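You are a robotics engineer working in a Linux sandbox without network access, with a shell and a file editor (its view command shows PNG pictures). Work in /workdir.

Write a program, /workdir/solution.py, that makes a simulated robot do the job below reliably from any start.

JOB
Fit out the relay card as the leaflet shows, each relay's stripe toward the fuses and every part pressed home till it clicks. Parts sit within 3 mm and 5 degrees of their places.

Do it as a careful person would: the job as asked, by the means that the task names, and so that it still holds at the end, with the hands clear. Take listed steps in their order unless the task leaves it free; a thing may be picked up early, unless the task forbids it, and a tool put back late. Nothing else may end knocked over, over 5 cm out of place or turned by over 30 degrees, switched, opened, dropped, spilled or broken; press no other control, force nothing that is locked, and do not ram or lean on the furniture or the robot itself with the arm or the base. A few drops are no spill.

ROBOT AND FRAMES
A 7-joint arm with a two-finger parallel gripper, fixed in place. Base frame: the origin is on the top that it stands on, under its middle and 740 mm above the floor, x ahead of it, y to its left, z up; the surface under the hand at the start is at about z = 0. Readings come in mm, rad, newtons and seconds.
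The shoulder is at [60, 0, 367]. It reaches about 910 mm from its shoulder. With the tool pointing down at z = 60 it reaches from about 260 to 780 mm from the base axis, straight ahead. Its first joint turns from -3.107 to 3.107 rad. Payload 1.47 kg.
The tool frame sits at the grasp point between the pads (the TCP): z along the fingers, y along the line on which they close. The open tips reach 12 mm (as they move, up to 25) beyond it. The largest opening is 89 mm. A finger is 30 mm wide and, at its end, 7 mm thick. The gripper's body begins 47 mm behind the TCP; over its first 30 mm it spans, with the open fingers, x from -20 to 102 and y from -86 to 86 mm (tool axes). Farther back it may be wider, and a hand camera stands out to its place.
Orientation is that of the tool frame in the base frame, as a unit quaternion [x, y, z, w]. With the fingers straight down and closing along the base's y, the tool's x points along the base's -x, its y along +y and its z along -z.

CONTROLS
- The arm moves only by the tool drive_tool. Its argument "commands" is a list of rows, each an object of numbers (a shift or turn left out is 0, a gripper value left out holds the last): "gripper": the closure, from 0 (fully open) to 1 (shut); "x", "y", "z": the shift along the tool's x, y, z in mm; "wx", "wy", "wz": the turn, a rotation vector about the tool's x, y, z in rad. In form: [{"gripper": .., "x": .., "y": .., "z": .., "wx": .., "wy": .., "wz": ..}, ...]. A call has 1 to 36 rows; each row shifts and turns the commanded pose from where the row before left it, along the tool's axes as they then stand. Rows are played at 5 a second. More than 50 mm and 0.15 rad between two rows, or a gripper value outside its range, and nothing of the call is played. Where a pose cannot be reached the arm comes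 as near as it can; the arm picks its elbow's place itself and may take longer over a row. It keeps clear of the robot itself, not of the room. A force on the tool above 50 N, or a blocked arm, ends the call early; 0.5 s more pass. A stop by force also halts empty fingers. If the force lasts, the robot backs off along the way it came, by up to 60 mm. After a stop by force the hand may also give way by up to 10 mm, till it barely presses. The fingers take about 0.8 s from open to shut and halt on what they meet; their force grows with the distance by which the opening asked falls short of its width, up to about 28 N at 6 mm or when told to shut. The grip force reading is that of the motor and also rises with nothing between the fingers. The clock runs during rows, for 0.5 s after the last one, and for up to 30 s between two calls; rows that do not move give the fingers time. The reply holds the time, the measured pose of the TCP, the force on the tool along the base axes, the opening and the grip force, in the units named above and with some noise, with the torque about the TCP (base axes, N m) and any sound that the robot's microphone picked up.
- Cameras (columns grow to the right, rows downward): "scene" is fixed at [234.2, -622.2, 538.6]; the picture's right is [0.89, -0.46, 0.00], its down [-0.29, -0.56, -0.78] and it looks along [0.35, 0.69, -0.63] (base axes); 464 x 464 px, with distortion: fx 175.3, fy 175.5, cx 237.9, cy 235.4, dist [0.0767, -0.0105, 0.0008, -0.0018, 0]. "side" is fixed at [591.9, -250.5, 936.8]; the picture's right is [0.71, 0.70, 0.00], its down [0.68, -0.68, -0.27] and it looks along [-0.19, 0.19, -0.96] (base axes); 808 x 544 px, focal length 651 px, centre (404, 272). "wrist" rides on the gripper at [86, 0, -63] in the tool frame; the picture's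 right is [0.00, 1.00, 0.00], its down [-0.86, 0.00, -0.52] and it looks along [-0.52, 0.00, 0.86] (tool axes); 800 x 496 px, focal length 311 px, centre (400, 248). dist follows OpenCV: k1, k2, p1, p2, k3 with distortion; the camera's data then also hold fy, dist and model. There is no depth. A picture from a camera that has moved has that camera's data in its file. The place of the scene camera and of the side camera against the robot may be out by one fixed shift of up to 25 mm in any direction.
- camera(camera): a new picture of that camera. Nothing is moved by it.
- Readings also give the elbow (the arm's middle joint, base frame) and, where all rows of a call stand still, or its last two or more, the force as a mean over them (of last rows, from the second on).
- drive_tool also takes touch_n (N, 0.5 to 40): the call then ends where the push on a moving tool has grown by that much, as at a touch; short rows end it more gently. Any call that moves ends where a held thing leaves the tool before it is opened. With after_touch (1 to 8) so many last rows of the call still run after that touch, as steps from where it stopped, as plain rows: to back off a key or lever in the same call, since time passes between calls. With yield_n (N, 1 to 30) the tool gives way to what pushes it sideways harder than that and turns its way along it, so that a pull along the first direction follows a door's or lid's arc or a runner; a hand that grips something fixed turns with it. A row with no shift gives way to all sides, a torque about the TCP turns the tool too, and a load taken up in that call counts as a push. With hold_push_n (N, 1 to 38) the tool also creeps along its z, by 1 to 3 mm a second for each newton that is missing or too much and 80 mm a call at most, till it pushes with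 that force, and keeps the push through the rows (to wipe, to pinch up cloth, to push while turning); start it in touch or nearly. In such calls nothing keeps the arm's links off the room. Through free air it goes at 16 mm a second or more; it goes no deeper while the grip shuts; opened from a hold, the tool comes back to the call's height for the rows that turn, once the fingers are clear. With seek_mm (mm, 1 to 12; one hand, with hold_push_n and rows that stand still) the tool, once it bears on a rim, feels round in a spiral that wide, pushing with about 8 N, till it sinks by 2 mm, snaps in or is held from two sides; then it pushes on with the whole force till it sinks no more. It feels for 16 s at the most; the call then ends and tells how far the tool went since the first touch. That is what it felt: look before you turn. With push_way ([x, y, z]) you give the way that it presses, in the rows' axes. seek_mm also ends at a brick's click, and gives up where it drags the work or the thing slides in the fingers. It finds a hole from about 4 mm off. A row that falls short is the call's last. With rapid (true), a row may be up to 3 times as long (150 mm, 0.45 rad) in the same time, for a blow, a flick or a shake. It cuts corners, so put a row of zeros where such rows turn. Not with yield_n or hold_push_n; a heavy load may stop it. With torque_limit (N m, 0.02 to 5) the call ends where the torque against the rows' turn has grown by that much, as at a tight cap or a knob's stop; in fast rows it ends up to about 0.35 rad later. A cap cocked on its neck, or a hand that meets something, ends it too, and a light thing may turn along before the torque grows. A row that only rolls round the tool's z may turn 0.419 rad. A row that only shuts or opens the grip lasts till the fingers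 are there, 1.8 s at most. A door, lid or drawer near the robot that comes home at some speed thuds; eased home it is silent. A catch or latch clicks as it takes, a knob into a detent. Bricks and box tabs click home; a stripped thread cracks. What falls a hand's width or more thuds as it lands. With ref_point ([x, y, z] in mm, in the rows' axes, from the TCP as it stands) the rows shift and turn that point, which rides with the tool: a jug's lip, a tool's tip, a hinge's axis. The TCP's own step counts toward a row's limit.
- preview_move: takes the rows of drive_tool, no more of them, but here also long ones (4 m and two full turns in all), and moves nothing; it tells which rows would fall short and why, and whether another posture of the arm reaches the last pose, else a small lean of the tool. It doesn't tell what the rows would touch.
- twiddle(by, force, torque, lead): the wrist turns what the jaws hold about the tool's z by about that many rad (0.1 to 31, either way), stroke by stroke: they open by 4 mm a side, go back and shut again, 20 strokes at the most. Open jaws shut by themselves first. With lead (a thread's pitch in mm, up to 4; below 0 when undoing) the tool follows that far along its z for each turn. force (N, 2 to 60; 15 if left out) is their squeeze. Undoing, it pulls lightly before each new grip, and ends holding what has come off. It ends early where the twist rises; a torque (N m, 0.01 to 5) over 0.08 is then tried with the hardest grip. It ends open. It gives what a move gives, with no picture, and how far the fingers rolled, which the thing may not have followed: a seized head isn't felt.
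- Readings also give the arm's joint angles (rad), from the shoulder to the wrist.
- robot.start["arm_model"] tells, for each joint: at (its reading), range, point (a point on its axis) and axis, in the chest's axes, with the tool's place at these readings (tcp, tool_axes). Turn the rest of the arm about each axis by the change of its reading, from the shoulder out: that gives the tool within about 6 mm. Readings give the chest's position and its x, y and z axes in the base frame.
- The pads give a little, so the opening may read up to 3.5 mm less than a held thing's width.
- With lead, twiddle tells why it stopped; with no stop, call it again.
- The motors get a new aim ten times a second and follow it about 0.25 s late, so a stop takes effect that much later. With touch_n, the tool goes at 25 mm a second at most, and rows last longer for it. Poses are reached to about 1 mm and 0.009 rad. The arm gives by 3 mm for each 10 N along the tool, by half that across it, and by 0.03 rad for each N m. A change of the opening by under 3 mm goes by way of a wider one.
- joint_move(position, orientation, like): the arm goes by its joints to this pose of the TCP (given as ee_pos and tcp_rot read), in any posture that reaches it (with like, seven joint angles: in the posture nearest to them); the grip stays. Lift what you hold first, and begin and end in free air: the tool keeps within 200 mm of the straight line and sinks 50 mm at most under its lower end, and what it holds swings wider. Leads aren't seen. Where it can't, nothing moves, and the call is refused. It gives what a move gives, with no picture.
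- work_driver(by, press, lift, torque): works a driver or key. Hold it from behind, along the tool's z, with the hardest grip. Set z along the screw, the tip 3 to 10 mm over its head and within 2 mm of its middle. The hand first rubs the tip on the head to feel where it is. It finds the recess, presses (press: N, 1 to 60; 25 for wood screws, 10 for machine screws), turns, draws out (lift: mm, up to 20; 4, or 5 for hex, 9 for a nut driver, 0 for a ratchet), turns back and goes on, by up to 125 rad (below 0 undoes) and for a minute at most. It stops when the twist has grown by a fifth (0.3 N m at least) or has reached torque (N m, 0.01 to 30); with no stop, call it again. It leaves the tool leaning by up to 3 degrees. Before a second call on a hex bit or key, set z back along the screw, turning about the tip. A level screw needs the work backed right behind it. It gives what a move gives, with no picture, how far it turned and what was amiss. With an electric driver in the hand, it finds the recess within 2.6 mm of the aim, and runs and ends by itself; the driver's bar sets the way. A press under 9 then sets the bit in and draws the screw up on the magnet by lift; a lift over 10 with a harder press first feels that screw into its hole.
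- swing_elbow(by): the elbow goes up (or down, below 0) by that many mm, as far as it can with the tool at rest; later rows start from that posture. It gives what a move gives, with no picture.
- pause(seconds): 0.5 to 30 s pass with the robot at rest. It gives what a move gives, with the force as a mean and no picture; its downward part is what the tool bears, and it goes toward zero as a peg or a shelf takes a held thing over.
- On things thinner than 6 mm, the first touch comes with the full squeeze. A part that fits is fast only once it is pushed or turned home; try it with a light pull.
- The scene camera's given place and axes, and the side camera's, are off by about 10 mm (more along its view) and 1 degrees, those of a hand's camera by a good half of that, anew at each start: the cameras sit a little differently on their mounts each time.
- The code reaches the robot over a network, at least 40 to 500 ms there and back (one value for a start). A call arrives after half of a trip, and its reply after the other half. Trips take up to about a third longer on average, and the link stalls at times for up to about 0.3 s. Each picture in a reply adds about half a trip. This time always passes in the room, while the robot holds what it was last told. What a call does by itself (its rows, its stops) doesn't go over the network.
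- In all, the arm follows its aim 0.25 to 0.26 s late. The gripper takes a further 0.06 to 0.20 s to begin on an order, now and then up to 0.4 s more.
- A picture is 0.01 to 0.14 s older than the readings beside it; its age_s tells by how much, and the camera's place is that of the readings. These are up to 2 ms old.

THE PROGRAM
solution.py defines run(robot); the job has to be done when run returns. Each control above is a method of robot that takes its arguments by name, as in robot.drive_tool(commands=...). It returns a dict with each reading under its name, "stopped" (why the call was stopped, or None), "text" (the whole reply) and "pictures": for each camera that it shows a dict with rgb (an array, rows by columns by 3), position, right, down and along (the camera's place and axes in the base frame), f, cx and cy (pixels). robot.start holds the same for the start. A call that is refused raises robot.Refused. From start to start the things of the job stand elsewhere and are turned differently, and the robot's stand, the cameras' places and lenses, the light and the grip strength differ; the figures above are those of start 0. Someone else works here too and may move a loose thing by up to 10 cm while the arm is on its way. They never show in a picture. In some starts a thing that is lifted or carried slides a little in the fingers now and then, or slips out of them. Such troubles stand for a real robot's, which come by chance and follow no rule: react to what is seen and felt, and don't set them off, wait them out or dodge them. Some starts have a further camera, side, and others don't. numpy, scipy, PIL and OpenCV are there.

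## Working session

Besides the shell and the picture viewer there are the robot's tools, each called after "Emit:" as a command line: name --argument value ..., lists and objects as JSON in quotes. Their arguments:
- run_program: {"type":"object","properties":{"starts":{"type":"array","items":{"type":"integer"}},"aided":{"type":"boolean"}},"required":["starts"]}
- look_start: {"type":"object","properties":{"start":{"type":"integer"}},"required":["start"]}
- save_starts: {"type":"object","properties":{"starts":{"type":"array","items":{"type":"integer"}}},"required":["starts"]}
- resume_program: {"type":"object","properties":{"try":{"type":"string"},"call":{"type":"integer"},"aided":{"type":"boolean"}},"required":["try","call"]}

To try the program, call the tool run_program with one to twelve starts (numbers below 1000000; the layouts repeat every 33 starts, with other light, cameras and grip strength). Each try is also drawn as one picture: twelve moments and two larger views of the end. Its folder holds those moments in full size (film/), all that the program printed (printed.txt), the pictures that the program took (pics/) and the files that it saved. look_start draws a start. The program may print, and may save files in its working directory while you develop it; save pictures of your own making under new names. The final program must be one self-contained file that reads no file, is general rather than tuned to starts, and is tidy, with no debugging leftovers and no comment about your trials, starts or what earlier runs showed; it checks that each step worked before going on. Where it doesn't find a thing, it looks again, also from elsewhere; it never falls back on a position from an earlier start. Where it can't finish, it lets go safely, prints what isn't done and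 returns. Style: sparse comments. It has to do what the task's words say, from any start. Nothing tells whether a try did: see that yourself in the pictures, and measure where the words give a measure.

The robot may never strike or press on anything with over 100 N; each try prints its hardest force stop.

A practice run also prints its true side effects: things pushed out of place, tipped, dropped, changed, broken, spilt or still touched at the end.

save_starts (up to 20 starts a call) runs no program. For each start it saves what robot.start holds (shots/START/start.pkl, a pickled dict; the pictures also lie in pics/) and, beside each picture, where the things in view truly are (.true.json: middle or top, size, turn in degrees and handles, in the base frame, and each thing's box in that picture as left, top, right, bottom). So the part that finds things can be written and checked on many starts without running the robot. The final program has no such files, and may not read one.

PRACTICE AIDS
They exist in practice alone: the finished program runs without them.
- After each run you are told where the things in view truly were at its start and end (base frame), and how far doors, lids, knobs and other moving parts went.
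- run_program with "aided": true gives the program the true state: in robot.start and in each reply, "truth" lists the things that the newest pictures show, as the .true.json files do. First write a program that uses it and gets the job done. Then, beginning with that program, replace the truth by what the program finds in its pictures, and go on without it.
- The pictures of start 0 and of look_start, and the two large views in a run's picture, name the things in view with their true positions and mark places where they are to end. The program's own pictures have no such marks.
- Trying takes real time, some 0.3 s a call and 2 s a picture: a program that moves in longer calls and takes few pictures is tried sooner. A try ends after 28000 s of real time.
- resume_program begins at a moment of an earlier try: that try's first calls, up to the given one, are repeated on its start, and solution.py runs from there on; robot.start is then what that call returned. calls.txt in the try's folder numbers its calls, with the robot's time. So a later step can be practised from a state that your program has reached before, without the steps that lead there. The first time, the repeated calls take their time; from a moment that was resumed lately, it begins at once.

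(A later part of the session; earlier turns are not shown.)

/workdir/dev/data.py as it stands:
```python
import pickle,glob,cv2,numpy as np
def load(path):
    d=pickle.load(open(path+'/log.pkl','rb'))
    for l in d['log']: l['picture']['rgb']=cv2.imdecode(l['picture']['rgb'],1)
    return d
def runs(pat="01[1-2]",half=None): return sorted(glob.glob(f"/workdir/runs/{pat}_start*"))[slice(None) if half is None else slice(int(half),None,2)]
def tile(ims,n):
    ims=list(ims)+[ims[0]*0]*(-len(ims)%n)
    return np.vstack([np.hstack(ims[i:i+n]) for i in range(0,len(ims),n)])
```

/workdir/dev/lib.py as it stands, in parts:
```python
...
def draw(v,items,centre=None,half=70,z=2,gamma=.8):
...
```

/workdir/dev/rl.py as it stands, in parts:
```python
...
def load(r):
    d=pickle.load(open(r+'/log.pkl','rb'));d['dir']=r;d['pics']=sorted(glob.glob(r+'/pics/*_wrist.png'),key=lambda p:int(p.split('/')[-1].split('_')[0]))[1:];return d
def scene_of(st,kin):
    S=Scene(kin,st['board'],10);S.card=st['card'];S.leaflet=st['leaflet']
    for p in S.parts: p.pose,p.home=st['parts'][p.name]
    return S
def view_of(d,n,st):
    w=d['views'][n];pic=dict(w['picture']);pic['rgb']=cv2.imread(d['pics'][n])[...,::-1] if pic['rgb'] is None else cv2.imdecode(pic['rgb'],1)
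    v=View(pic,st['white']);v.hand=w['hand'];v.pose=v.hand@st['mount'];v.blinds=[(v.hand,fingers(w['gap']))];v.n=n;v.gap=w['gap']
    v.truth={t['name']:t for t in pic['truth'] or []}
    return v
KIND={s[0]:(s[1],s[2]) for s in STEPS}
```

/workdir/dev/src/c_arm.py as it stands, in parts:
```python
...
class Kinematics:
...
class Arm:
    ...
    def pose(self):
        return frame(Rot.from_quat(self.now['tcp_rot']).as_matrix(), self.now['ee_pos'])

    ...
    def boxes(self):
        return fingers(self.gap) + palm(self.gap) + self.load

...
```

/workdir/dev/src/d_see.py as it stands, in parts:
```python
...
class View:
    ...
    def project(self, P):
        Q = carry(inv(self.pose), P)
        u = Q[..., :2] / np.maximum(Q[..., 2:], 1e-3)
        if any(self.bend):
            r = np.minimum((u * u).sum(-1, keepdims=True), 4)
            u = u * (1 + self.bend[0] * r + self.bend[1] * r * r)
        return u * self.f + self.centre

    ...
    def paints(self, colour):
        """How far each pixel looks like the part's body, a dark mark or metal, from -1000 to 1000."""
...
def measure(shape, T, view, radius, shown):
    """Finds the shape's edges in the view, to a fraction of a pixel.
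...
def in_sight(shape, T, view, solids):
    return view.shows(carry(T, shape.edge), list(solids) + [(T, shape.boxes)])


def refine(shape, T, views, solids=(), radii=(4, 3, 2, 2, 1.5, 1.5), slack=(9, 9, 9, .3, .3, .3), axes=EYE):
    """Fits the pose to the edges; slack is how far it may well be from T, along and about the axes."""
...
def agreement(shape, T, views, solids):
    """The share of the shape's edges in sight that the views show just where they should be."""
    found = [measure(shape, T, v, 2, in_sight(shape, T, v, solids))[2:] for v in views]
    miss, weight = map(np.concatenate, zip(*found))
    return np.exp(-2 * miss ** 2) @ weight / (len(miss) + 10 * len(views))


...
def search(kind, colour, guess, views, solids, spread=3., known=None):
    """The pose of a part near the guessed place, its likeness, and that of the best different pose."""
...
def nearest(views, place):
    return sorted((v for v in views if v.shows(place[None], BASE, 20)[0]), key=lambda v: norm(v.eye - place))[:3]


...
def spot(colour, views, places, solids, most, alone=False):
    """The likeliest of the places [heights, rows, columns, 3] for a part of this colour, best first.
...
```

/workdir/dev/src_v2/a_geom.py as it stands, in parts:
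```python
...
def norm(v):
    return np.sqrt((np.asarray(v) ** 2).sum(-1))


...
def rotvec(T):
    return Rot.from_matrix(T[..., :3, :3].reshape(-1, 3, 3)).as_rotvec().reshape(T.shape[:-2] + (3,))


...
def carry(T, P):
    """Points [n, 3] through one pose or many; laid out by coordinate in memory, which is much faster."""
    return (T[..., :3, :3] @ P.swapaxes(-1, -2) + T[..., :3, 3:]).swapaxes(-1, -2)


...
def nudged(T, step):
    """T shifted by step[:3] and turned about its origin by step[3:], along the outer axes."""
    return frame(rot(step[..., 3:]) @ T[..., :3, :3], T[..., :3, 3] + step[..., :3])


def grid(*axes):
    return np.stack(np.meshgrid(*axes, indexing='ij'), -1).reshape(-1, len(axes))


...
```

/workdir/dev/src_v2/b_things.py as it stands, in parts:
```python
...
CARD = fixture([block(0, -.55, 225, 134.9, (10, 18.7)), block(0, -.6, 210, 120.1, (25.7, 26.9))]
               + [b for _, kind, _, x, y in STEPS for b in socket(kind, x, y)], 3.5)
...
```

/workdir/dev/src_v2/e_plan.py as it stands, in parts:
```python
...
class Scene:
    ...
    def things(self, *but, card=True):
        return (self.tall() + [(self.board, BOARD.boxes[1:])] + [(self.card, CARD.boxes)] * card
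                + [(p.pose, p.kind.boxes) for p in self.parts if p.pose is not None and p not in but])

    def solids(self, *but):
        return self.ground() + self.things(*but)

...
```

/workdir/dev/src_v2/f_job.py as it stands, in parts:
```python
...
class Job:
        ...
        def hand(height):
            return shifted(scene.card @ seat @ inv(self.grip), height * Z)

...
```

```bash
cd /workdir/dev; cat src/f_job.py
```

```text
# ---------------------------------------------------------------- the job

class Lookout:
    """Keeps the scene up to date with the hand camera."""

    def __init__(self, robot, arm):
        self.robot, self.arm = robot, arm
        self.listed = self.mount = inv(arm.pose) @ View(robot.start['pictures']['wrist']).pose
        self.scene = self.white = None
        self.rng = np.random.default_rng(3)

    def snap(self):
        reply = self.robot.camera(camera='wrist')
        self.arm.listen(reply)
        view = View(reply['pictures']['wrist'], self.white)
        view.hand = frame((view.pose @ inv(self.listed))[:3, :3], self.arm.pose[:3, 3])
        view.pose, view.blinds = view.hand @ self.mount, [(view.hand, fingers(self.arm.gap))]
        return view

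    def look(self, target, span, earlier=(), slant=.5, roll=0):
        """A view of the target from about this far and this slant, unlike the earlier ones."""
        tilt, side, heading, far = grid([.15, .4, .6, .85], (np.arange(12) + self.rng.random()) * np.pi / 6,
                                        (np.arange(8) + self.rng.random()) * np.pi / 4, [1, 1.35, 1.9]).T
        along = -np.stack([np.sin(tilt) * np.cos(side), np.sin(tilt) * np.sin(side), np.cos(tilt)], 1)
        right = unit(np.cross(rot(heading[:, None] * Z)[:, :, 0], along))
        eyes = frame(np.stack([right, np.cross(along, right), along], -1), target - span * far[:, None] * along)
        hands, solids = eyes @ inv(self.mount), self.scene.solids() + [(frame(), [box(2000, 2000, (0, 48))])]
        cost = 4 * (tilt - slant) ** 2 + 1.5 * (1 + hands[:, 2, 2]) + 4 * (far - 1)
        for v in earlier:
            apart = norm(along - unit(target - v.eye))
            cost += 3 * np.exp(-(apart / .6) ** 2) + 6 * np.exp(-(apart / .3) ** 2)
            cost += roll * np.exp(-norm(rotvec(eyes @ inv(v.pose))) ** 2)
        cost += 8 * hidden(target - 25 * along, eyes[:, :3, 3], self.scene.things())
        cost[(lean(hands) > 1.15) | (clearance(hands, self.arm.boxes, solids, 20.) < 20)] = np.inf
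        order = ranked(cost)
        for batch in np.split(order, range(160, len(order), 160)) if len(order) else ():
            q, effort = self.arm.kin.solve(hands[batch], solids)
            for k in ranked(cost[batch] + effort + (.05 if roll else .3) * norm(q - self.arm.q))[:3]:
                with contextlib.suppress(Unreachable):
                    self.arm.travel(hands[batch[k]], q[k], solids)
                    return self.snap()
        raise Trouble('there is nowhere to look from')

    def looks(self, target, span, count, **how):
        if self.arm.gap < 80:
            self.arm.rise()
            self.arm.grip(OPEN)
        views = []
        for _ in range(count):
            views.append(self.look(target, span, views, **how))
        return views

    def glances(self):
        """Views in which the board may show: those of the start, then some from the raised hand."""
        yield View(self.robot.start['pictures']['scene'])
        if 'side' in self.robot.start['pictures']:
            yield View(self.robot.start['pictures']['side'])
        hands = flat(0, 0, 0, [0, -.7, .7, -1.4, 1.4]) @ frame(rot(np.pi * Y), (340, 0, 380)) @ flat(0, 0, 0, np.pi / 2)
        for hand, q, cost in zip(hands, *self.arm.kin.solve(hands, BASE)):
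            if np.isfinite(cost):
                self.arm.travel(hand, q, BASE)
                yield self.snap()

    def orient(self):
        """Finds the board, then measures the card and, on it, how the hand camera sits."""
        for glance in self.glances():
            board, fit = find_board([glance])
            if fit > .35:
                self.scene = Scene(self.arm.kin, board)
                overview, = self.looks(at(board, 20 * Z), 440, 1, slant=.15)
                board, fit = find_board([overview])
            if fit > .35:
                self.white, self.scene = overview.white, Scene(self.arm.kin, board, 15)
                views = self.looks(at(board, 30 * Z), 230, 5, roll=3)
                card, mount = calibrate(board, self.mount, views, BASE)
                if sorted(agreement(CARD, card, v, BASE) for v in views)[1] > .5:
                    self.mount, self.scene = mount, Scene(self.arm.kin, card, 10)
                    return
        raise Trouble('the card is not to be found')

    def follow_card(self, views, *but, slack=3.):
        """Updates the card's place, as it may slide; tells whether the views agree with it."""
        scene, solids = self.scene, self.scene.things(*but, card=False)
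        card = refine(CARD, scene.card, views, solids, (4, 3, 2, 1.5, 1.5), (slack, slack, 1e-3, 1e-5, 1e-5, slack / 100))
        found = np.mean([agreement(CARD, card, v, solids) for v in views]) > .4
        if found:
            scene.move_card(card)
        return found

    def seek_card(self):
        scene = self.scene
        views = self.looks(at(scene.card, 30 * Z), 300, 2)
        steps = grid(*[np.arange(-120, 121, 6)] * 2, [0], [0], [0], np.arange(-.6, .61, .05))
        tries = nudged(scene.card, steps)
        tries = tries[np.argsort(-rate(ROUGH_CARD, tries, views[:1], 4.))[:20]]
        scene.move_card(climb(tries, lambda T: rate(CARD, T, views, 1.5), [3, 3, 0, 0, 0, .03])[0][0])
        if not self.follow_card(views):
            raise Trouble('the card is not to be found')

    def survey(self):
        """Looks over the whole work place for the loose parts."""
        scene, views = self.scene, []
        for x in -260, 0, 260:
            aside = self.rng.normal(size=3) * [50, 60, 0] * (scene.leaflet is not None)
            views += self.looks(at(scene.board, (x, 0, 15)) + aside, 370, 2, slant=.25)
        if scene.leaflet is None:
            leaflet, fit = find_leaflet(scene.board, views)
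            scene.leaflet = leaflet if fit > .1 else None
        for part in scene.loose():
            if part.pose is not None and judge(part.kind, part.colour, part.pose[None], nearest(views, part.pose[:3, 3]),
                                               scene.solids(part))[0] < .4:
                part.pose = None
        self.hunt(views, .3)

    def hunt(self, views, least):
        """Finds in the views the likeliest places of the parts that are missing."""
        scene = self.scene
        places = grid([6, 16, 28, 40, 52], np.arange(-560, 561, 4), np.arange(-340, 361, 4))[:, [1, 2, 0]]
        places = carry(scene.board, places).reshape(5, 281, -1, 3)
        for colours in ['orange'], ['blue'], ['red'], ['yellow'], ['green'], ['white', 'grey']:
            missing, fits = [p for p in scene.loose() if p.pose is None and p.colour in colours], []
            if not missing:
                continue
            covers, most = scene.things(card=False), len(missing) + 1 + (colours[0] not in HUES)
            spots = spot(colours[0], views, places, covers + [(scene.card, CARD.boxes[:2])], most)
            if any(p.fell or p.blanks for p in missing):
                spots += [s for s in spot(colours[0], views, places, covers, most + 3, True) if all(norm(s - t) > 10 for t in spots)]
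            for place, part in itertools.product(spots, missing):
                if len(nearest(views, place)) > (least > .5):
                    pose, score, _ = search(part.kind, part.colour, place, nearest(views, place), scene.solids(), 4)
                    blanks = sum(norm(p - pose[:3, 3]) < 15 for p in part.blanks)
                    fits += [(score - .3 * blanks, part, pose)] * bool(score - .1 * blanks > least)
            for _, part, pose in sorted(fits, key=lambda fit: -fit[0]):
                if part.pose is None and all(p.pose is None or norm((p.pose - pose)[:3, 3]) > 16 for p in scene.parts):
                    part.pose = pose

    def identify(self, part, views):
        """Fits the part afresh around where it is thought to be, or gives that place up."""
        place, solids = part.pose[:3, 3], self.scene.solids(part)
        pose, score, second = search(part.kind, part.colour, place, views, solids, known=part.pose)
        part.pose, part.sure = (pose if score > .5 else None), score - second > .15
        if part.pose is None:
            part.blanks.append(place)

    def locate(self, part):
        """Measures the part and its neighbours from close by."""
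        scene = self.scene
        for _ in range(6):
            if part.pose is None:
                self.survey()
            if part.pose is not None:
                place = part.pose[:3, 3]
                views = self.looks(place, 185, 3)
                if norm(place - scene.card[:3, 3]) < 130:
                    self.follow_card(views, part)
                near = [p for p in scene.loose() if p.pose is not None and norm(p.pose[:3, 3] - place) < 90]
                for p in sorted(near, key=lambda p: p is not part):
                    self.identify(p, views)
                found = part.pose is not None
                if any(p.pose is None for p in scene.loose()):
                    self.hunt(views, .6)
                if found:
                    return
        raise Trouble('it is not to be found')

    def confirm(self, part):
        """Whether one view from here shows the part where it is thought to be."""
        view, solids = self.snap(), self.scene.solids(part)
        pose = refine(part.kind.shape, part.pose, [view], solids, slack=(3, 3, .1, .01, .01, .2))
        return mismatch(pose, part.pose) < 3 and rate(part.kind.shape, pose[None], [view], 1., part.colour, solids)[0] > .35

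    def seated(self, part, views):
        """Whether the part sits right down in its socket, the right way round."""
        scene, kind = self.scene, part.kind
        solids = nearby(scene.solids(part), (scene.card @ part.seat)[:3, 3])
        yaws = np.arange(4 if kind is RELAY else 1) * np.pi / 2
        tries = scene.card @ part.seat @ flat(0, 0, *grid([0, 2, 4, 7, 10], yaws).T)
        part.pose = refine(kind.shape, tries[rate(kind.shape, tries, views, 1.5, part.colour, solids).argmax()], views, solids)
        return scene.misfit(part) < 2.5 and rate(kind.shape, part.pose[None], views, 1., part.colour, solids)[0] > .4

    def inspect(self, parts):
        """Those of the parts that a close look doesn't show seated."""
        scene = self.scene
        views = self.looks(np.mean([(scene.card @ p.seat)[:3, 3] for p in parts], 0), 180 + 7 * len(parts), 3)
        if not self.follow_card(views):
            self.seek_card()
        return [p for p in parts if not self.seated(p, views)]


class Job:
    # Where to try for the socket: across the closing line of the fingers, where a part may slide, and along it.
    PECKS = [(0, 0), (0, 0), (1.8, 0), (-1.8, 0), (0, 1.5), (0, -1.5), (3.6, 0), (-3.6, 0),
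             (1.5, 1.2), (-1.5, -1.2), (1.5, -1.2), (-1.5, 1.2), (5.2, 0), (-5.2, 0)]

    def __init__(self, robot):
        self.arm = Arm(robot)
        self.eye = Lookout(robot, self.arm)
        self.held = self.grip = self.width = self.down = None

    @property
    def scene(self):
        return self.eye.scene

    def hold(self, part, grip):
        self.held, self.grip, self.arm.load = part, grip, []
        if part:
            P = carry(grip, corners(part.kind.boxes))
            self.arm.load = [box(*zip(P.min(0), P.max(0)))]

    def pick(self, part, plan):
        arm, hand = self.arm, part.pose @ inv(plan.grip)
        arm.grip(plan.gap)
        arm.travel(shifted(hand, 50 * plan.way), plan.q, self.scene.solids())
        if (part.doubted is None or mismatch(part.doubted, part.pose) > 3) and not self.eye.confirm(part):
            part.doubted = part.pose
            raise Trouble('it is no longer where it was')
        part.tried.append(hand)
        for height, step in (26, 5), (4, 4), (0, 2):
            arm.trim()
            if arm.line(shifted(hand, height * plan.way), step, still=1, touch_n=4):
                if norm((arm.pose - hand)[:3, 3]) > 3:
                    arm.line(shifted(arm.aim, 30 * plan.way))
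                    raise Trouble('something is in the way')
                arm.line(shifted(arm.aim, 1.2 * plan.way))
                break
        slip = (inv(arm.pose) @ part.pose - plan.grip)[:3, 3] * [1, 0, 1]
        arm.grip(0)
        if not 5 < arm.gap < plan.width + 2.5:
            arm.grip(plan.gap)
            arm.line(shifted(arm.aim, 50 * plan.way))
            part.blanks.append(part.pose[:3, 3])
            raise Trouble('the grip missed it')
        self.hold(part, shifted(plan.grip, slip))
        self.width, self.down, part.pose, part.blanks = plan.width, -arm.pose[2, :3], None, []
        arm.must(shifted(arm.aim, 50 * plan.way), 5, touch_n=12)

    def let_go(self, gap):
        """Takes the push off, opens the fingers and lifts them clear."""
        arm, part = self.arm, self.held
        if norm(arm.force) > 4:
            arm.line(frame(arm.aim[:3, :3], arm.pose[:3, 3]), still=1)
        part.pose = arm.pose @ self.grip
        self.hold(None, None)
        arm.grip(gap)
        arm.line(shifted(arm.aim, 45 * unit(Z - arm.aim[2, 1] * arm.aim[:3, 1])), 10, still=1)

    def lower(self, hand):
        """Lowers the held part till it touches; tells whether it came about as far as expected."""
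        arm = self.arm
        if not arm.line(shifted(hand, 4 * Z), 4, touch_n=3):
            arm.line(shifted(hand, -14 * Z), 1, touch_n=2.5)
        arm.check(None)
        return (arm.pose - hand)[2, 3] < 8

    def set_down(self):
        arm = self.arm
        for pose, q in itertools.islice(self.scene.places(self.held, self.grip, self.width), 3):
            with contextlib.suppress(Unreachable):
                arm.travel(shifted(pose @ inv(self.grip), 35 * Z), q, self.scene.solids())
                if self.lower(pose @ inv(self.grip)):
                    break
        else:
            self.lower(shifted(arm.aim, -Z * carry(arm.aim, corners(arm.boxes))[:, 2].min()))
        self.let_go(arm.gap + 12)

    def check_hold(self, slack):
        """Looks how the part sits in the fingers and where the card is."""
        view, part = self.eye.snap(), self.held
        view.blinds = [(view.hand, fingers(self.arm.gap - 3))]
        grip = in_hand(part.kind, part.colour, self.grip, view, (self.down - view.hand[2, :3]) * [.5, 0, .5])
        if grip is None:
            raise Trouble('it sits badly in the fingers')
        self.hold(part, grip)
        view.blinds.append((view.hand @ grip, part.kind.boxes))
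        return self.eye.follow_card([view], slack=slack)

    def insert(self, part):
        arm, scene, legs = self.arm, self.scene, part.kind.legs
        seat, q = scene.seating(part, self.grip, self.width)

        def hand(height):
            return shifted(scene.card @ seat @ inv(self.grip), height * Z)

        arm.travel(arm.raised(hand(0)), q, scene.solids())
        if not self.check_hold(3.):
            self.eye.seek_card()
            arm.travel(arm.raised(hand(0)), scene.seating(part, self.grip, self.width)[1], scene.solids())
        for n, (across, along) in enumerate(self.PECKS):
            if n % 4 == 0:
                if np.isinf(scene.tightness(hand(0)[None], self.width, self.width + 9, scene.things(), .5)[0]):
                    raise Trouble('it has slid too far in the fingers')
                arm.must(hand(legs + 14), 15, still=1)
                self.check_hold(.5)
            closing = unit(arm.aim[:3, 1] * [1, 1, 0])
            aside = along * closing + across * np.cross(closing, Z)
            arm.settle(shifted(hand(legs + 3), aside), touch_n=12)
            arm.clicked = False
            arm.line(shifted(hand(-2), aside), 1.2, touch_n=9)
            arm.check(None)
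            if arm.clicked or (arm.pose - hand(0))[2, 3] < legs - 2.2:
                if self.drive_home(hand(0)[2, 3], legs):
                    part.clicked = arm.clicked
                    return self.let_go(self.width + 9)
            arm.must(shifted(hand(legs + 3), aside), still=1)
        raise Trouble('it will not go in')

    def drive_home(self, level, legs):
        """Pushes till it clicks; tells whether the part has at least got well into its socket."""
        arm = self.arm
        start, tool, home = arm.pose[2, 3], arm.aim[:3, 2], shifted(arm.aim, Z * (level - arm.aim[2, 3]))
        give = .15 * tool * -tool[2] - .3 * Z
        for force in 19, 27:
            if not arm.clicked:
                arm.line(shifted(home, force * give), 1, touch_n=max(3, force - arm.force[2]))
        return arm.clicked or arm.pose[2, 3] < max(start - 2, level + legs - 4.5)

    def press(self, part):
        """Pushes a part that stands in its socket home with the shut fingers."""
        arm, scene = self.arm, self.scene
        heading, tilt = grid(np.arange(8) * np.pi / 4, [0, -.3, .3]).T
        hands = (scene.card @ part.seat @ flat(0, 0, part.kind.half[2], heading) @ frame(rot((np.pi + tilt)[:, None] * Y))
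                 @ frame(p=-np.c_[15 * np.sign(tilt), 0 * tilt, 0 * tilt + reach(0)]))
        q, effort = arm.kin.solve(hands, scene.solids())
        for k in ranked(effort + 10 * np.abs(tilt) + scene.tightness(hands, 0, 0, scene.things(part), 2))[:1]:
            arm.grip(0)
            arm.travel(shifted(hands[k], 25 * Z), q[k], scene.solids())
            arm.settle(shifted(hands[k], 14 * Z), touch_n=8)
            arm.clicked = False
            arm.line(shifted(hands[k], -16 * Z), 1.2, touch_n=32)
            arm.line(shifted(hands[k], 30 * Z), 15)
            part.clicked |= arm.clicked
            part.presses += 1

    def stage(self, part, plan):
        self.pick(part, plan)
        part.moves += 1
        self.set_down()

    def make_room(self, part):
        """Moves a neighbour that keeps the fingers from the part."""
        scene = self.scene
        apart = {p: norm((p.pose - part.pose)[:3, 3]) for p in scene.loose() if p is not part and p.pose is not None}
        for other in sorted((p for p in apart if apart[p] < 75), key=apart.get):
            plan = scene.plan(other, False) or scene.plan(other, False, rough=True)
            if plan:
                return self.stage(other, plan)
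        raise Trouble('there is no way to grip it')

    def attempt(self, part):
        """One round of looking and acting; tells whether the part is now home."""
        scene = self.scene
        self.eye.locate(part)
        if scene.plugged(part) or part.clicked and norm((part.pose - scene.card @ part.seat)[:3, 3]) < 9:
            self.press(part)
            return not self.eye.inspect([part]) and (part.clicked or part.presses > 1)
        direct = plan = scene.plan(part, True) if part.sure or part.kind is not RELAY else None
        if direct is None or direct.cost > 7.5 + 2 * part.moves:
            plan = scene.plan(part, False) or direct or scene.plan(part, False, rough=True)
        if plan is None:
            self.make_room(part)
        elif plan is not direct:
            self.stage(part, plan)
        else:
            self.pick(part, plan)
            self.insert(part)
            if part.clicked:
                part.pose = scene.card @ part.seat
                return self.eye.confirm(part) or not self.eye.inspect([part])
        return False

    def recover(self):
        """Puts down what is in the hand, or notes where it may have fallen."""
        arm = self.arm
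        if self.held:
            arm.grip(0)
        if self.held and arm.gap < 4:
            self.held.pose, self.held.fell = frame(p=[*(arm.pose @ self.grip)[:2, 3], 25]), True
            self.hold(None, None)
        arm.rise()
        if self.held:
            self.set_down()

    def fit(self, part):
        trouble = 'it does not stay in its socket'
        for n in range(14):
            try:
                self.recover()
                if n % 4 == 3:
                    self.eye.survey()
                if self.attempt(part):
                    part.home, part.pose = True, self.scene.card @ part.seat
                    return
            except Trouble as why:
                trouble = why
                print(f'{part.name}: {why}')
        raise Trouble(f'{part.name}: {trouble}')

    def work(self):
        self.eye.orient()
        self.eye.survey()
        for _ in range(2):
            for part in self.scene.loose():
                self.fit(part)
            for part in self.eye.inspect(self.scene.parts):
                part.home = not self.eye.inspect([part])
            if not self.scene.loose():
                return


def run(robot):
    job = Job(robot)
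    try:
        job.work()
    except Trouble as why:
        print(f'Stopped: {why}.')
    with contextlib.suppress(Trouble):
        job.recover()
    left = [p.name for p in job.scene.parts if not p.home] if job.scene else [step[0] for step in STEPS]
    print('Not fitted: ' + ', '.join(left) if left else 'All parts are fitted.')
```

```bash
cd /workdir/dev; cat x_debug.py rl.py sub.py tr.sh lint.py; ls /workdir /workdir/* | head -80
```

```text
import pickle, time, traceback, resource
LOG, TXT, DEPTH, T0 = [], open('trace.txt', 'w', buffering=1), [0], time.time()
np.set_printoptions(precision=1, suppress=True, linewidth=250)
def note(*a): print(' ' * DEPTH[0], *a, file=TXT)
def brief(x):
    if isinstance(x, Part): return x.name
    if isinstance(x, Plan): return 'Plan c%.1f w%d g%d tilt%.0f at%s way%s' % (x.cost, x.width, x.gap, np.degrees(lean(x.grip)), x.grip[:3, 3], x.way)
    if isinstance(x, np.ndarray) and x.shape == (4, 4): return 'T%s r%s' % (x[:3, 3], np.degrees(rotvec(x)))
    if isinstance(x, View): return 'V%d' % x.n
    if isinstance(x, Kind): return ''
    if isinstance(x, (list, tuple)): return '[' + ' '.join(brief(y) for y in x) + ']' if len(x) < 7 and not (len(x) and isinstance(x[0], tuple)) else '..'
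    if isinstance(x, (float, np.floating)): return '%.2f' % x
    return str(x)[:40] if not isinstance(x, (Job, Lookout, Scene, Arm)) else ''
def pack(x):
    if isinstance(x, Part): return ('part', x.name)
    if isinstance(x, View): return ('view', x.n)
    if isinstance(x, (list, tuple)): return [pack(y) for y in x]
    return x if isinstance(x, (np.ndarray, float, int, str, bool, np.generic)) else None
JOB = []
def state():
    s = JOB[0].scene if JOB else None
    return s and dict(card=s.card, board=s.board, leaflet=s.leaflet, parts={p.name: (p.pose, p.home) for p in s.parts}, mount=JOB[0].eye.mount, white=JOB[0].eye.white)
def trace(owner, name, enter=True):
    f = owner[name] if isinstance(owner, dict) else getattr(owner, name)
    def g(*a, **k):
        t = time.time(); head = name + ' ' + ' '.join(brief(x) for x in a)
        rec = dict(f=name, args=pack(a), state=state()); LOG.append(rec)
        if enter: note(head)
        DEPTH[0] += 1
        try:
            r = f(*a, **k)
        except Exception as e:
            note('!!', name, repr(e)); raise
        finally:
            DEPTH[0] -= 1
        rec['out'] = pack(r)
        if r is not None or not enter: note('=' + name if enter else head, '->', brief(r), '%.0fs' % (time.time() - t))
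        return r
    owner.__setitem__(name, g) if isinstance(owner, dict) else setattr(owner, name, g)
for n in 'pick let_go set_down insert drive_home press attempt make_room'.split(): trace(Job, n)
for n in 'orient survey hunt locate inspect seek_card'.split(): trace(Lookout, n)
for n in 'follow_card confirm seated'.split(): trace(Lookout, n, False)
for n in 'plan misfit'.split(): trace(Scene, n, False)
for n in 'in_hand search find_board find_leaflet agreement'.split(): trace(globals(), n, False)
_rate = rate
def rate(shape, poses, views, sigma, *a):
    r = _rate(shape, poses, views, sigma, *a)
    if sigma == 1. and sys._getframe(1).f_code.co_name not in ('judge', 'rate', '<listcomp>'): note('rate', ' '.join('%.2f' % x for x in r))
    return r
import sys
_snap, VIEWS = Lookout.snap, []
def snap(self):
    v = _snap(self); v.n = len(VIEWS); VIEWS.append(dict(hand=v.hand, gap=self.arm.gap, picture=LAST[0], call=N[0])); note('snap V%d call %d' % (v.n, N[0])); return v
Lookout.snap = snap
View.n = -1
LAST, N = [None], [0]
class Spy:
    def __init__(s, r): s.r, s.start, s.Refused = r, r.start, r.Refused
    def __getattr__(s, name):
        def f(**k):
            if time.time() - T0 > 3000: raise RuntimeError('DEV TIME CAP')
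            try: r = getattr(s.r, name)(**k)
            except s.Refused as e: note('REFUSED', name, e, np.round(JOB[0].arm.q, 2).tolist(), np.round(k.get('like', []), 2).tolist()); raise
            N[0] += 1
            if name == 'camera':
                LAST[0] = dict(r['pictures']['wrist']); LAST[0]['rgb'] = None; LAST[0]['truth'] = r.get('truth')
                if r.get('heard'): note('HEARD', r['heard'])
            else:
                LOG.append(dict(f=name, args=k, out={a: b for a, b in r.items() if a not in ('text', 'truth', 'pictures')}, n=N[0]))
                if r['stopped'] or r.get('heard') or r['ee_pos'][2] < 90 or 'touch_n' in k:
                    note('#%d' % N[0], name[:5], 'n%d' % len(k.get('commands', [])), k.get('touch_n', ''), np.array(r['ee_pos']), 'F', np.array(r['contact_force']), 'g', r['finger_gap'], r['grasp_force'], (r['stopped'] or '').replace('stopped in row ', '@').replace('the force on the tool changed by as much as was asked', 'touch').split(';')[0][:60], r.get('heard') or '')
            return r
        return f
_fit = Job.fit
def fit(self, part):
    if hasattr(part, 'gave'): raise Trouble('gave up before')
    try: _fit(self, part)
    except Trouble as why:
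        print('GAVE UP', why); note('GAVE UP', why); part.gave = True
        if sum(hasattr(p, 'gave') for p in self.scene.parts) > 1: raise
        part.home, part.pose = True, self.scene.card @ part.seat
Job.fit = fit
_run, _init = run, Job.__init__
def init(self, robot): _init(self, robot); JOB.append(self)
Job.__init__ = init
def run(robot):
    try:
        _run(Spy(robot))
    except Exception:
        traceback.print_exc(file=TXT); print(traceback.format_exc()[-700:])
    finally:
        pickle.dump(dict(log=LOG, views=VIEWS, start=robot.start, end=state()), open('log.pkl', 'wb'))
        print('calls', N[0], 'views', len(VIEWS), 'real %.0f cpu %.0f' % (time.time() - T0, time.process_time()), 'MB', resource.getrusage(0).ru_maxrss // 1024)
exec(open('/workdir/dev/lib.py').read())
def load(r):
    d=pickle.load(open(r+'/log.pkl','rb'));d['dir']=r;d['pics']=sorted(glob.glob(r+'/pics/*_wrist.png'),key=lambda p:int(p.split('/')[-1].split('_')[0]))[1:];return d
def scene_of(st,kin):
    S=Scene(kin,st['board'],10);S.card=st['card'];S.leaflet=st['leaflet']
    for p in S.parts: p.pose,p.home=st['parts'][p.name]
    return S
def view_of(d,n,st):
    w=d['views'][n];pic=dict(w['picture']);pic['rgb']=cv2.imread(d['pics'][n])[...,::-1] if pic['rgb'] is None else cv2.imdecode(pic['rgb'],1)
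    v=View(pic,st['white']);v.hand=w['hand'];v.pose=v.hand@st['mount'];v.blinds=[(v.hand,fingers(w['gap']))];v.n=n;v.gap=w['gap']
    v.truth={t['name']:t for t in pic['truth'] or []}
    return v
KIND={s[0]:(s[1],s[2]) for s in STEPS}
def sub(path,old,new):
    path='/workdir/dev/'+path;s=open(path).read();assert s.count(old)==1,(path,old,s.count(old));open(path,'w').write(s.replace(old,new))
def between(path,a,b,new):
    path='/workdir/dev/'+path;s=open(path).read();assert s.count(a)==1,(path,a,s.count(a));i=s.index(a);j=s.index(b,i) if b else len(s);open(path,'w').write(s[:i]+new+s[j:])
A,B,C,D,E,F=['src/'+n+'.py' for n in 'a_geom b_things c_arm d_see e_plan f_job'.split()]
# tr.sh run pattern before after
grep -v 'agreement\|snap V\|  rate\|=locate\|follow_card\|REFUSED' /workdir/runs/$1/trace.txt | grep -B$3 -A$4 "$2" | cut -c1-170
import ast,builtins,symtable,sys,re
src=open('/workdir/solution.py').read();top=symtable.symtable(src,'s','exec')
glob={s.get_name() for s in top.get_symbols() if s.is_assigned() or s.is_imported() or s.is_namespace()}
def walk(t):
    for s in t.get_symbols():
        if s.is_global() and s.is_referenced() and s.get_name() not in glob and not hasattr(builtins,s.get_name()): print('undefined',s.get_name(),t.get_name())
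    for c in t.get_children(): walk(c)
walk(top)
tree=ast.parse(src);defs={n.name for n in ast.walk(tree) if isinstance(n,ast.FunctionDef)}|{n.attr for n in ast.walk(tree) if isinstance(n,ast.Attribute) and isinstance(n.ctx,ast.Store)}|glob|{t.id for n in ast.walk(tree) if isinstance(n,ast.ClassDef) for a in n.body if isinstance(a,ast.Assign) for t in a.targets if isinstance(t,ast.Name)}
for n in ast.walk(tree):
    if isinstance(n,ast.Attribute):
        o=n.value;name=o.id if isinstance(o,ast.Name) else o.attr if isinstance(o,ast.Attribute) else ''
        if name in('self','arm','eye','scene','part','kin','job','kind','shape') and n.attr not in defs: print('attr?',name,n.attr,n.lineno)
for d in defs:
    if len(re.findall(r'\b'+d+r'\b',src))<2 and not d.startswith('__'): print('unused',d)
/workdir/solution.py

/workdir:
dev
pics
runs
shots
solution.py
start0

/workdir/dev:
a.jpg
b.jpg
base0.py
build.sh
cal.pkl
card.py
data.py
err.pkl
fake.py
fit.txt
fit0.py
fits.pkl
hand.pkl
kin0.py
layouts.py
lib.py
lint.py
m1.py
m2.py
m3.py
m4.py
m5.py
m_side_0.jpg
m_side_1.jpg
m_side_2.jpg
m_wrist_0.jpg
m_wrist_1.jpg
m_wrist_2.jpg
p1.txt
p2.txt
rl.py
spot.txt
src
src_v1
src_v2
sub.py
t.py
t_board.py
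t_cal.py
t_dims.py
t_err.py
t_fit.py
t_hand.py
t_hand2.py
t_hand3.py
t_hand4.py
t_leaf.py
t_mem.py
t_ortho.py
t_peck.py
t_plan.py
t_show.py
t_spot.py
t_tex.py
t_tex2.py
t_true.py
tr.sh
truth.py
x1.pkl
x2.pkl
x3.pkl
x4.pkl
x5.pkl
x_collect.py
x_debug.py
x_exp.py
```

```bash
cd /workdir; cat dev/lib.py; ls runs | tr '\n' ' '; du -sh runs; df -h /workdir | tail -1; ls runs/016*106* | head; cat dev/t_true.py dev/t_peck.py
```

```text
import os,sys,time
sys.path.append('/workdir/dev')
os.environ['OMP_NUM_THREADS']='1'
for f in ('a_geom','b_things','c_arm','d_see','e_plan'): exec(compile(open(f'/workdir/dev/src/{f}.py').read(),f,'exec'))
from data import *
cv2.setNumThreads(1)
np.set_printoptions(precision=2,suppress=True,linewidth=200)
def tool(now): return frame(Rot.from_quat(now['tcp_rot']).as_matrix(),now['ee_pos'])
def mkviews(d):
    m0=inv(tool(d['start']))@View(d['start']['pictures']['wrist']).pose
    white=whiteness(d['log'][0]['picture']['rgb']);V=[]
    for l in d['log']:
        v=View(l['picture'],white);v.hand=frame((v.pose@inv(m0))[:3,:3],l['now']['ee_pos']);v.pose=v.hand@m0;v.tag=l['tag'];v.truth={t['name']:t for t in l['truth'] or []}
        v.blinds=[(v.hand,fingers(l['now']['finger_gap']))];V.append(v)
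    return V,m0
def draw(v,items,centre=None,half=70,z=2,gamma=.8):
    im=(255*np.clip(v.rgb[...,::-1]/255,0,1)**gamma).astype(np.uint8)
    o=np.zeros(2)
    if centre is not None:
        o=np.round(v.project(np.asarray(centre,float)[None])[0]-half);im=cv2.warpAffine(im,np.float32([[1,0,-o[0]],[0,1,-o[1]]]),(2*half,2*half))
    im=cv2.resize(im,None,fx=z,fy=z,interpolation=cv2.INTER_CUBIC)
    for shape,T in items:
        P,sh=shape.outline(at(inv(T),v.eye));sh&=in_sight(shape,T,v,[])
        for p in ((v.project(carry(T,P[sh]))-o+.5)*z-.5).round().astype(int):
            if 0<=p[0]<im.shape[1] and 0<=p[1]<im.shape[0]: im[p[1],p[0]]=(255,0,255)
    return im
002_start1 004_start0 005_start0 007_start0 008_start0 009_start0 010_start21 010_start27 010_start30 010_start4 011_start36 011_start37 011_start52 012_start67 012_start71 012_start74 012_start76 012_start81 012_start82 012_start83 012_start88 012_start94 012_start96 013_start0 013_start2 014_start0 015_start100 015_start102 015_start103 015_start104 015_start106 015_start114 015_start115 015_start118 015_start121 015_start129 015_start2 015_start99 016_start100 016_start102 016_start103 016_start104 016_start106 016_start115 016_start118 016_start121 016_start2 016_start99 1.8G	runs
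/dev/vda        252G  3.4G   78G   5% /
calls.txt
film
film.png
log.pkl
pics
printed.txt
solution.py
trace.txt
exec(open('/workdir/dev/rl.py').read())
def fine(shape,T,views,solids,s=.5):
    tot=cnt=0
    for v in views:
        _,_,miss,w=measure(shape,T,v,2,in_sight(shape,T,v,solids))
        tot+=(np.exp(-.5*(miss/s)**2)*w).sum();cnt+=len(w)+10
    return tot/cnt
out=[]
for r in sorted(glob.glob('/workdir/runs/016*')):
    d=load(r);kin=Kinematics(d['start']);cache={}
    for l in d['log']:
        if l['f']!='search' or l['out'][1]<.3: continue
        col=l['args'][1];ns=[a[1] for a in l['args'][3]];T,score,sec=l['out'];st=l['state']
        if len(cache)>8: cache={}
        vs=[cache.setdefault(n,None) or view_of(d,n,st) for n in ns]
        for n,v in zip(ns,vs): cache[n]=v
        tr={}
        for v in vs: tr.update(v.truth)
        names=[s[0] for s in STEPS if s[2]==col]
        if len(names)>1:
            S=scene_of(st,kin);sc=[abs(judge(KIND[nm][0],col,T[None],vs,nearby(S.solids(*[p for p in S.parts if p.name==nm]),T[:3,3]))[0]-score) for nm in names];names=[names[int(np.argmin(sc))]]
        name=names[0];kind=KIND[name][0];S=scene_of(st,kin);sol=nearby(S.solids(*[p for p in S.parts if p.name==name]),T[:3,3])
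        e=norm(at(T,[0,0,-kind.legs/2])-tr[name]['centre']) if name in tr else 99
        out.append((r[-3:],ns[0],name,len(l['args'])==5,e,score,fine(kind.shape,T,vs,sol),rate(kind.shape,T[None],vs,1.,None,sol)[0],len(vs),np.mean([norm(v.eye-T[:3,3]) for v in vs])))
pickle.dump(out,open('/tmp/true.pkl','wb'))
exec(open('/workdir/dev/rl.py').read())
rows=collections.defaultdict(list)
for r in sorted(glob.glob('/workdir/runs/%s*'%sys.argv[1])):
    d=load(r);L=d['log']
    for i,l in enumerate(L):
        if l.get('state'): st=l['state']
        if l['f']=='insert': name=l['args'][1][1];part=[Part(*s) for s in STEPS if s[0]==name][0];k=0
        if l['f']=='in_hand' and l.get('out') is not None: g=l['out']
        if l['f']=='drive_tool' and l['args'].get('touch_n')==9:
            o=l['out'];T=inv(st['card']@part.seat)@tool(o)@g;p=at(T,[0,0,-part.kind.half[2]-part.kind.legs]);h=T[2,3]
            nxt=[x for x in L[i+1:i+2]][0]
            ok=nxt['f']=='drive_home'
            rows[name.split()[1]].append((r[-3:],o['ee_pos'][2],k,p[0],p[1],h,ok,np.degrees(lean(g)),*o['contact_force']));k+=1
for key,R in rows.items():
    print(key,'pecks',len(R),'first ok',sum(x[6] for x in R if x[2]==0),'of',sum(x[2]==0 for x in R))
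    print(' in  ',' '.join('(%.1f,%.1f|%.1f)'%x[3:6] for x in R if x[6]))
    print(' rim ',' '.join('%s(%.1f,%.1f|%.1f)'%(x[0],*x[3:6]) for x in R if not x[6]))
```

View /workdir/start0/pics/000_side.png

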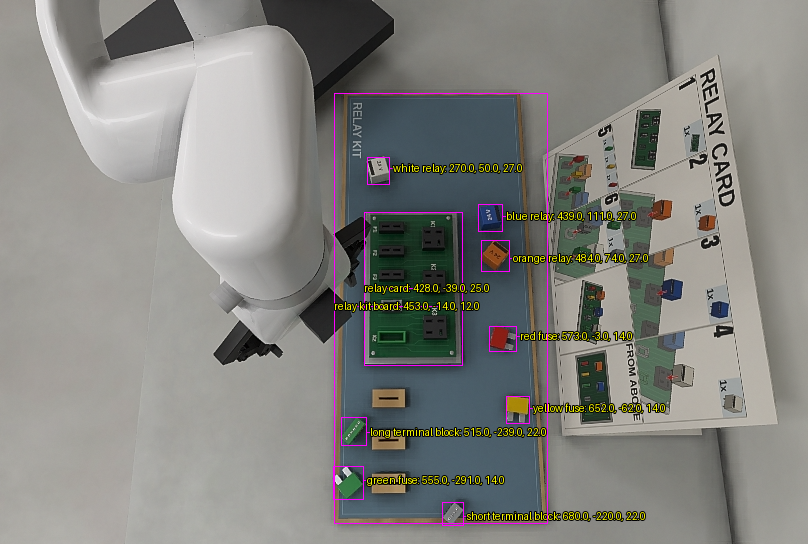

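```bash
cd /workdir/dev; cat > /tmp/t1.py <<'E'
exec(open('/workdir/dev/rl.py').read())
ims=[]
for r,ns,name,c in (('016_start103',[111,112,113],'short terminal block',(437,-253,48)),('016_start106',[163,164,165,166,167,168],'green fuse',(489,251,44))):
    d=load('/workdir/runs/'+r);kin=Kinematics(d['start'])
    st=[l['state'] for l in d['log'] if l['f']=='hunt' and l['args'][1][0][1]==ns[0]]
    st=st[0] if st else d['end']
    S=scene_of(st,kin);vs=[view_of(d,n,st) for n in ns];part=[p for p in S.parts if p.name==name][0];part.pose=None
    print(r,[(p.name,p.home,None if p.pose is None else p.pose[:3,3].round()) for p in S.parts])
    places = grid([6, 16, 28, 40, 52], np.arange(-560, 561, 4), np.arange(-340, 361, 4))[:, [1, 2, 0]]
    places = carry(S.board, places).reshape(5, 281, -1, 3)
    covers=S.things(card=False)
    for cov,alone in ((covers+[(S.card,CARD.boxes[:2])],False),(covers,True),(covers,False)):
        print(alone,[ (s.round(),round(norm(s-c))) for s in spot(part.colour,vs,places,cov,6,alone)])
    c=np.array(c,float)
    T,s,s2=search(part.kind,part.colour,c,nearest(vs,c),S.solids(),4);print(T[:3,3],np.degrees(rotvec(T)),s,s2)
    for v in nearest(vs,c):
        a=draw(v,[(part.kind.shape,T)],c,60,2)
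        o=np.round(v.project(c[None])[0]-60);p=cv2.warpAffine((v.paints(part.colour)[...,0]/8+128).astype(np.uint8),np.float32([[1,0,-o[0]],[0,1,-o[1]]]),(120,120))
        ims.append(np.vstack([a,cv2.cvtColor(cv2.resize(p,(240,240)),cv2.COLOR_GRAY2BGR)]))
cv2.imwrite('a.jpg',np.hstack(ims))
E
python3 /tmp/t1.py
```

```text
016_start103 [('orange relay', True, array([ 536., -307.,   54.])), ('blue relay', True, array([ 471., -306.,   54.])), ('white relay', True, array([ 406., -306.,   54.])), ('red fuse', True, array([ 553., -247.,   51.])), ('yellow fuse', True, array([ 517., -246.,   51.])), ('green fuse', True, array([ 481., -246.,   51.])), ('short terminal block', False, None), ('long terminal block', False, array([ 611., -286.,   26.]))]
False [(array([256.,  53.,  28.]), 356), (array([272.,  21.,  40.]), 320), (array([284.,  49.,  28.]), 339), (array([328.,  49.,  28.]), 322), (array([292., -11.,  52.]), 282), (array([340.,  17.,  40.]), 287)]
True [(array([252.,  53.,  28.]), 358), (array([272.,  21.,  40.]), 320), (array([328.,  49.,  28.]), 322), (array([284.,  45.,  28.]), 336), (array([288., -11.,  52.]), 284), (array([340.,  17.,  40.]), 287)]
False [(array([256.,  53.,  28.]), 356), (array([272.,  21.,  40.]), 320), (array([284.,  49.,  28.]), 339), (array([328.,  49.,  28.]), 322), (array([292., -11.,  52.]), 282), (array([340.,  17.,  40.]), 287)]
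[ 436.7  -255.23   50.84] [-144.81   -0.06    0.1 ] 0.697092564242364 0.6523544371344618
016_start106 [('orange relay', True, array([415., 305.,  54.])), ('blue relay', True, array([480., 306.,  54.])), ('white relay', True, array([545., 306.,  54.])), ('red fuse', True, array([398., 245.,  51.])), ('yellow fuse', True, array([434., 246.,  51.])), ('green fuse', False, None), ('short terminal block', False, array([622., 344.,  26.])), ('long terminal block', False, array([633., 296.,  27.]))]
False []
True [(array([548., 236.,  28.]), 63), (array([492., 256.,  40.]), 7), (array([564., 260.,  28.]), 77), (array([568., 300.,  16.]), 97), (array([472., 276.,  52.]), 31), (array([524., 224.,  16.]), 52)]
False [(array([528., 268.,   6.]), 57), (array([540., 236.,   6.]), 65), (array([492., 256.,  40.]), 7), (array([468., 272.,   6.]), 48), (array([568., 284.,  16.]), 90), (array([560., 256.,  28.]), 73)]
[493.87 248.64  36.39] [-12.05 111.84  -9.39] 0.6583460659224674 0.5215370959570125
```

View /workdir/dev/a.jpg

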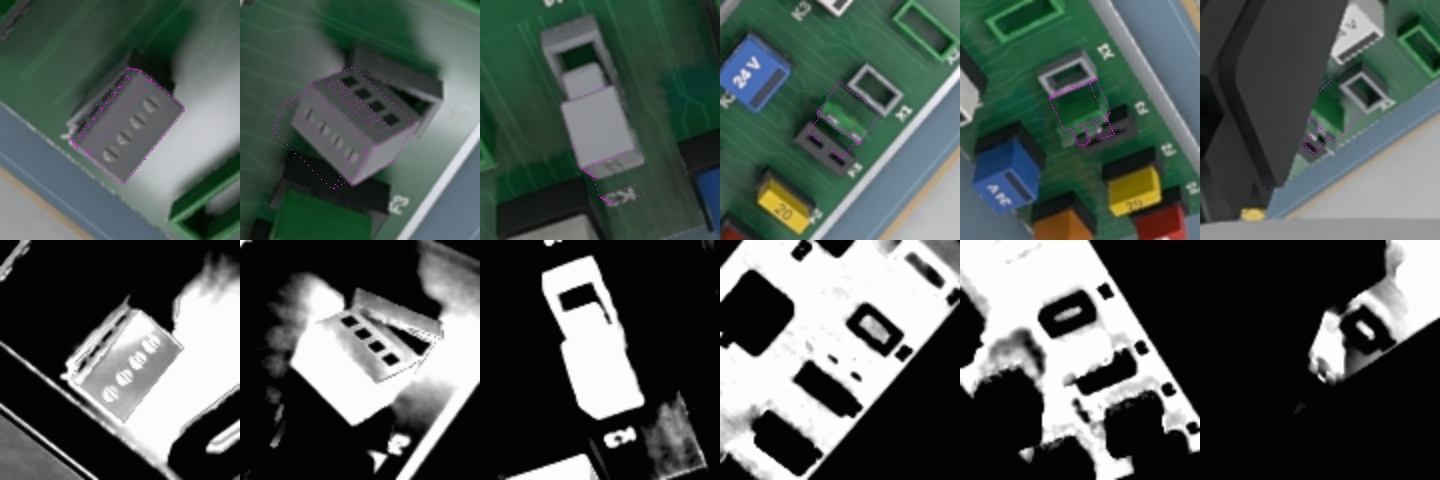

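```bash
cd /workdir/dev; cat > t_card.py <<'E'
exec(open('/workdir/dev/rl.py').read())
def old(shape,T,views,solids):
    out=[]
    for v in views:
        _,_,miss,w=measure(shape,T,v,3,in_sight(shape,T,v,solids));out.append(((abs(miss)<.7)*w).sum()/(w.sum()+10))
    return np.mean(out)
rng=np.random.default_rng(0);T_,F_=[],[]
for r in sorted(glob.glob('/workdir/runs/016*')):
    d=load(r);kin=Kinematics(d['start']);g=None;k=0
    for i,l in enumerate(d['log']):
        if l['f']=='insert': name=l['args'][1][1]
        if l['f']=='in_hand': g=l.get('out')
        if l['f']!='follow_card': continue
        k+=1
        if k%2: continue
        st=l['state'];S=scene_of(st,kin);vs=[view_of(d,a[1],st) for a in l['args'][1]]
        if len(vs)==1: vs[0].blinds.append((vs[0].hand@g,KIND[name][0].boxes))
        sol=S.things(card=False)
        def f(c): return refine(CARD,c,vs,sol,(4,3,2,1.5,1.5),(3,3,1e-3,1e-5,1e-5,.03))
        c=f(S.card);T_.append((agreement(CARD,c,vs,sol),old(CARD,c,vs,sol),len(vs)))
        for s in (6,12,30):
            a=rng.random()*6.3;w=f(nudged(c,np.r_[s*np.cos(a),s*np.sin(a),0,0,0,rng.normal()*s/200]))
            if norm((w-c)[:3,3])>1.5: F_.append((agreement(CARD,w,vs,sol),old(CARD,w,vs,sol),len(vs)))
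for A in np.array(T_),np.array(F_):
    for n in 1,3: print(n,(A[:,2]==n).sum(),np.percentile(A[A[:,2]==n,:2],[0,2,10,50,90,98,100],axis=0).T)
E
time python3 t_card.py
```

```text
1 86 [[0.42 0.44 0.49 0.57 0.67 0.71 0.73]
 [0.54 0.55 0.62 0.72 0.79 0.83 0.83]]
3 13 [[0.48 0.49 0.53 0.6  0.64 0.66 0.67]
 [0.58 0.59 0.65 0.72 0.78 0.81 0.81]]
1 258 [[0.05 0.06 0.08 0.12 0.26 0.37 0.46]
 [0.22 0.23 0.27 0.32 0.51 0.64 0.7 ]]
3 39 [[0.08 0.09 0.1  0.14 0.21 0.33 0.33]
 [0.26 0.26 0.29 0.31 0.37 0.54 0.58]]
real	0m40.711s
user	0m39.384s
sys	0m0.371s
```

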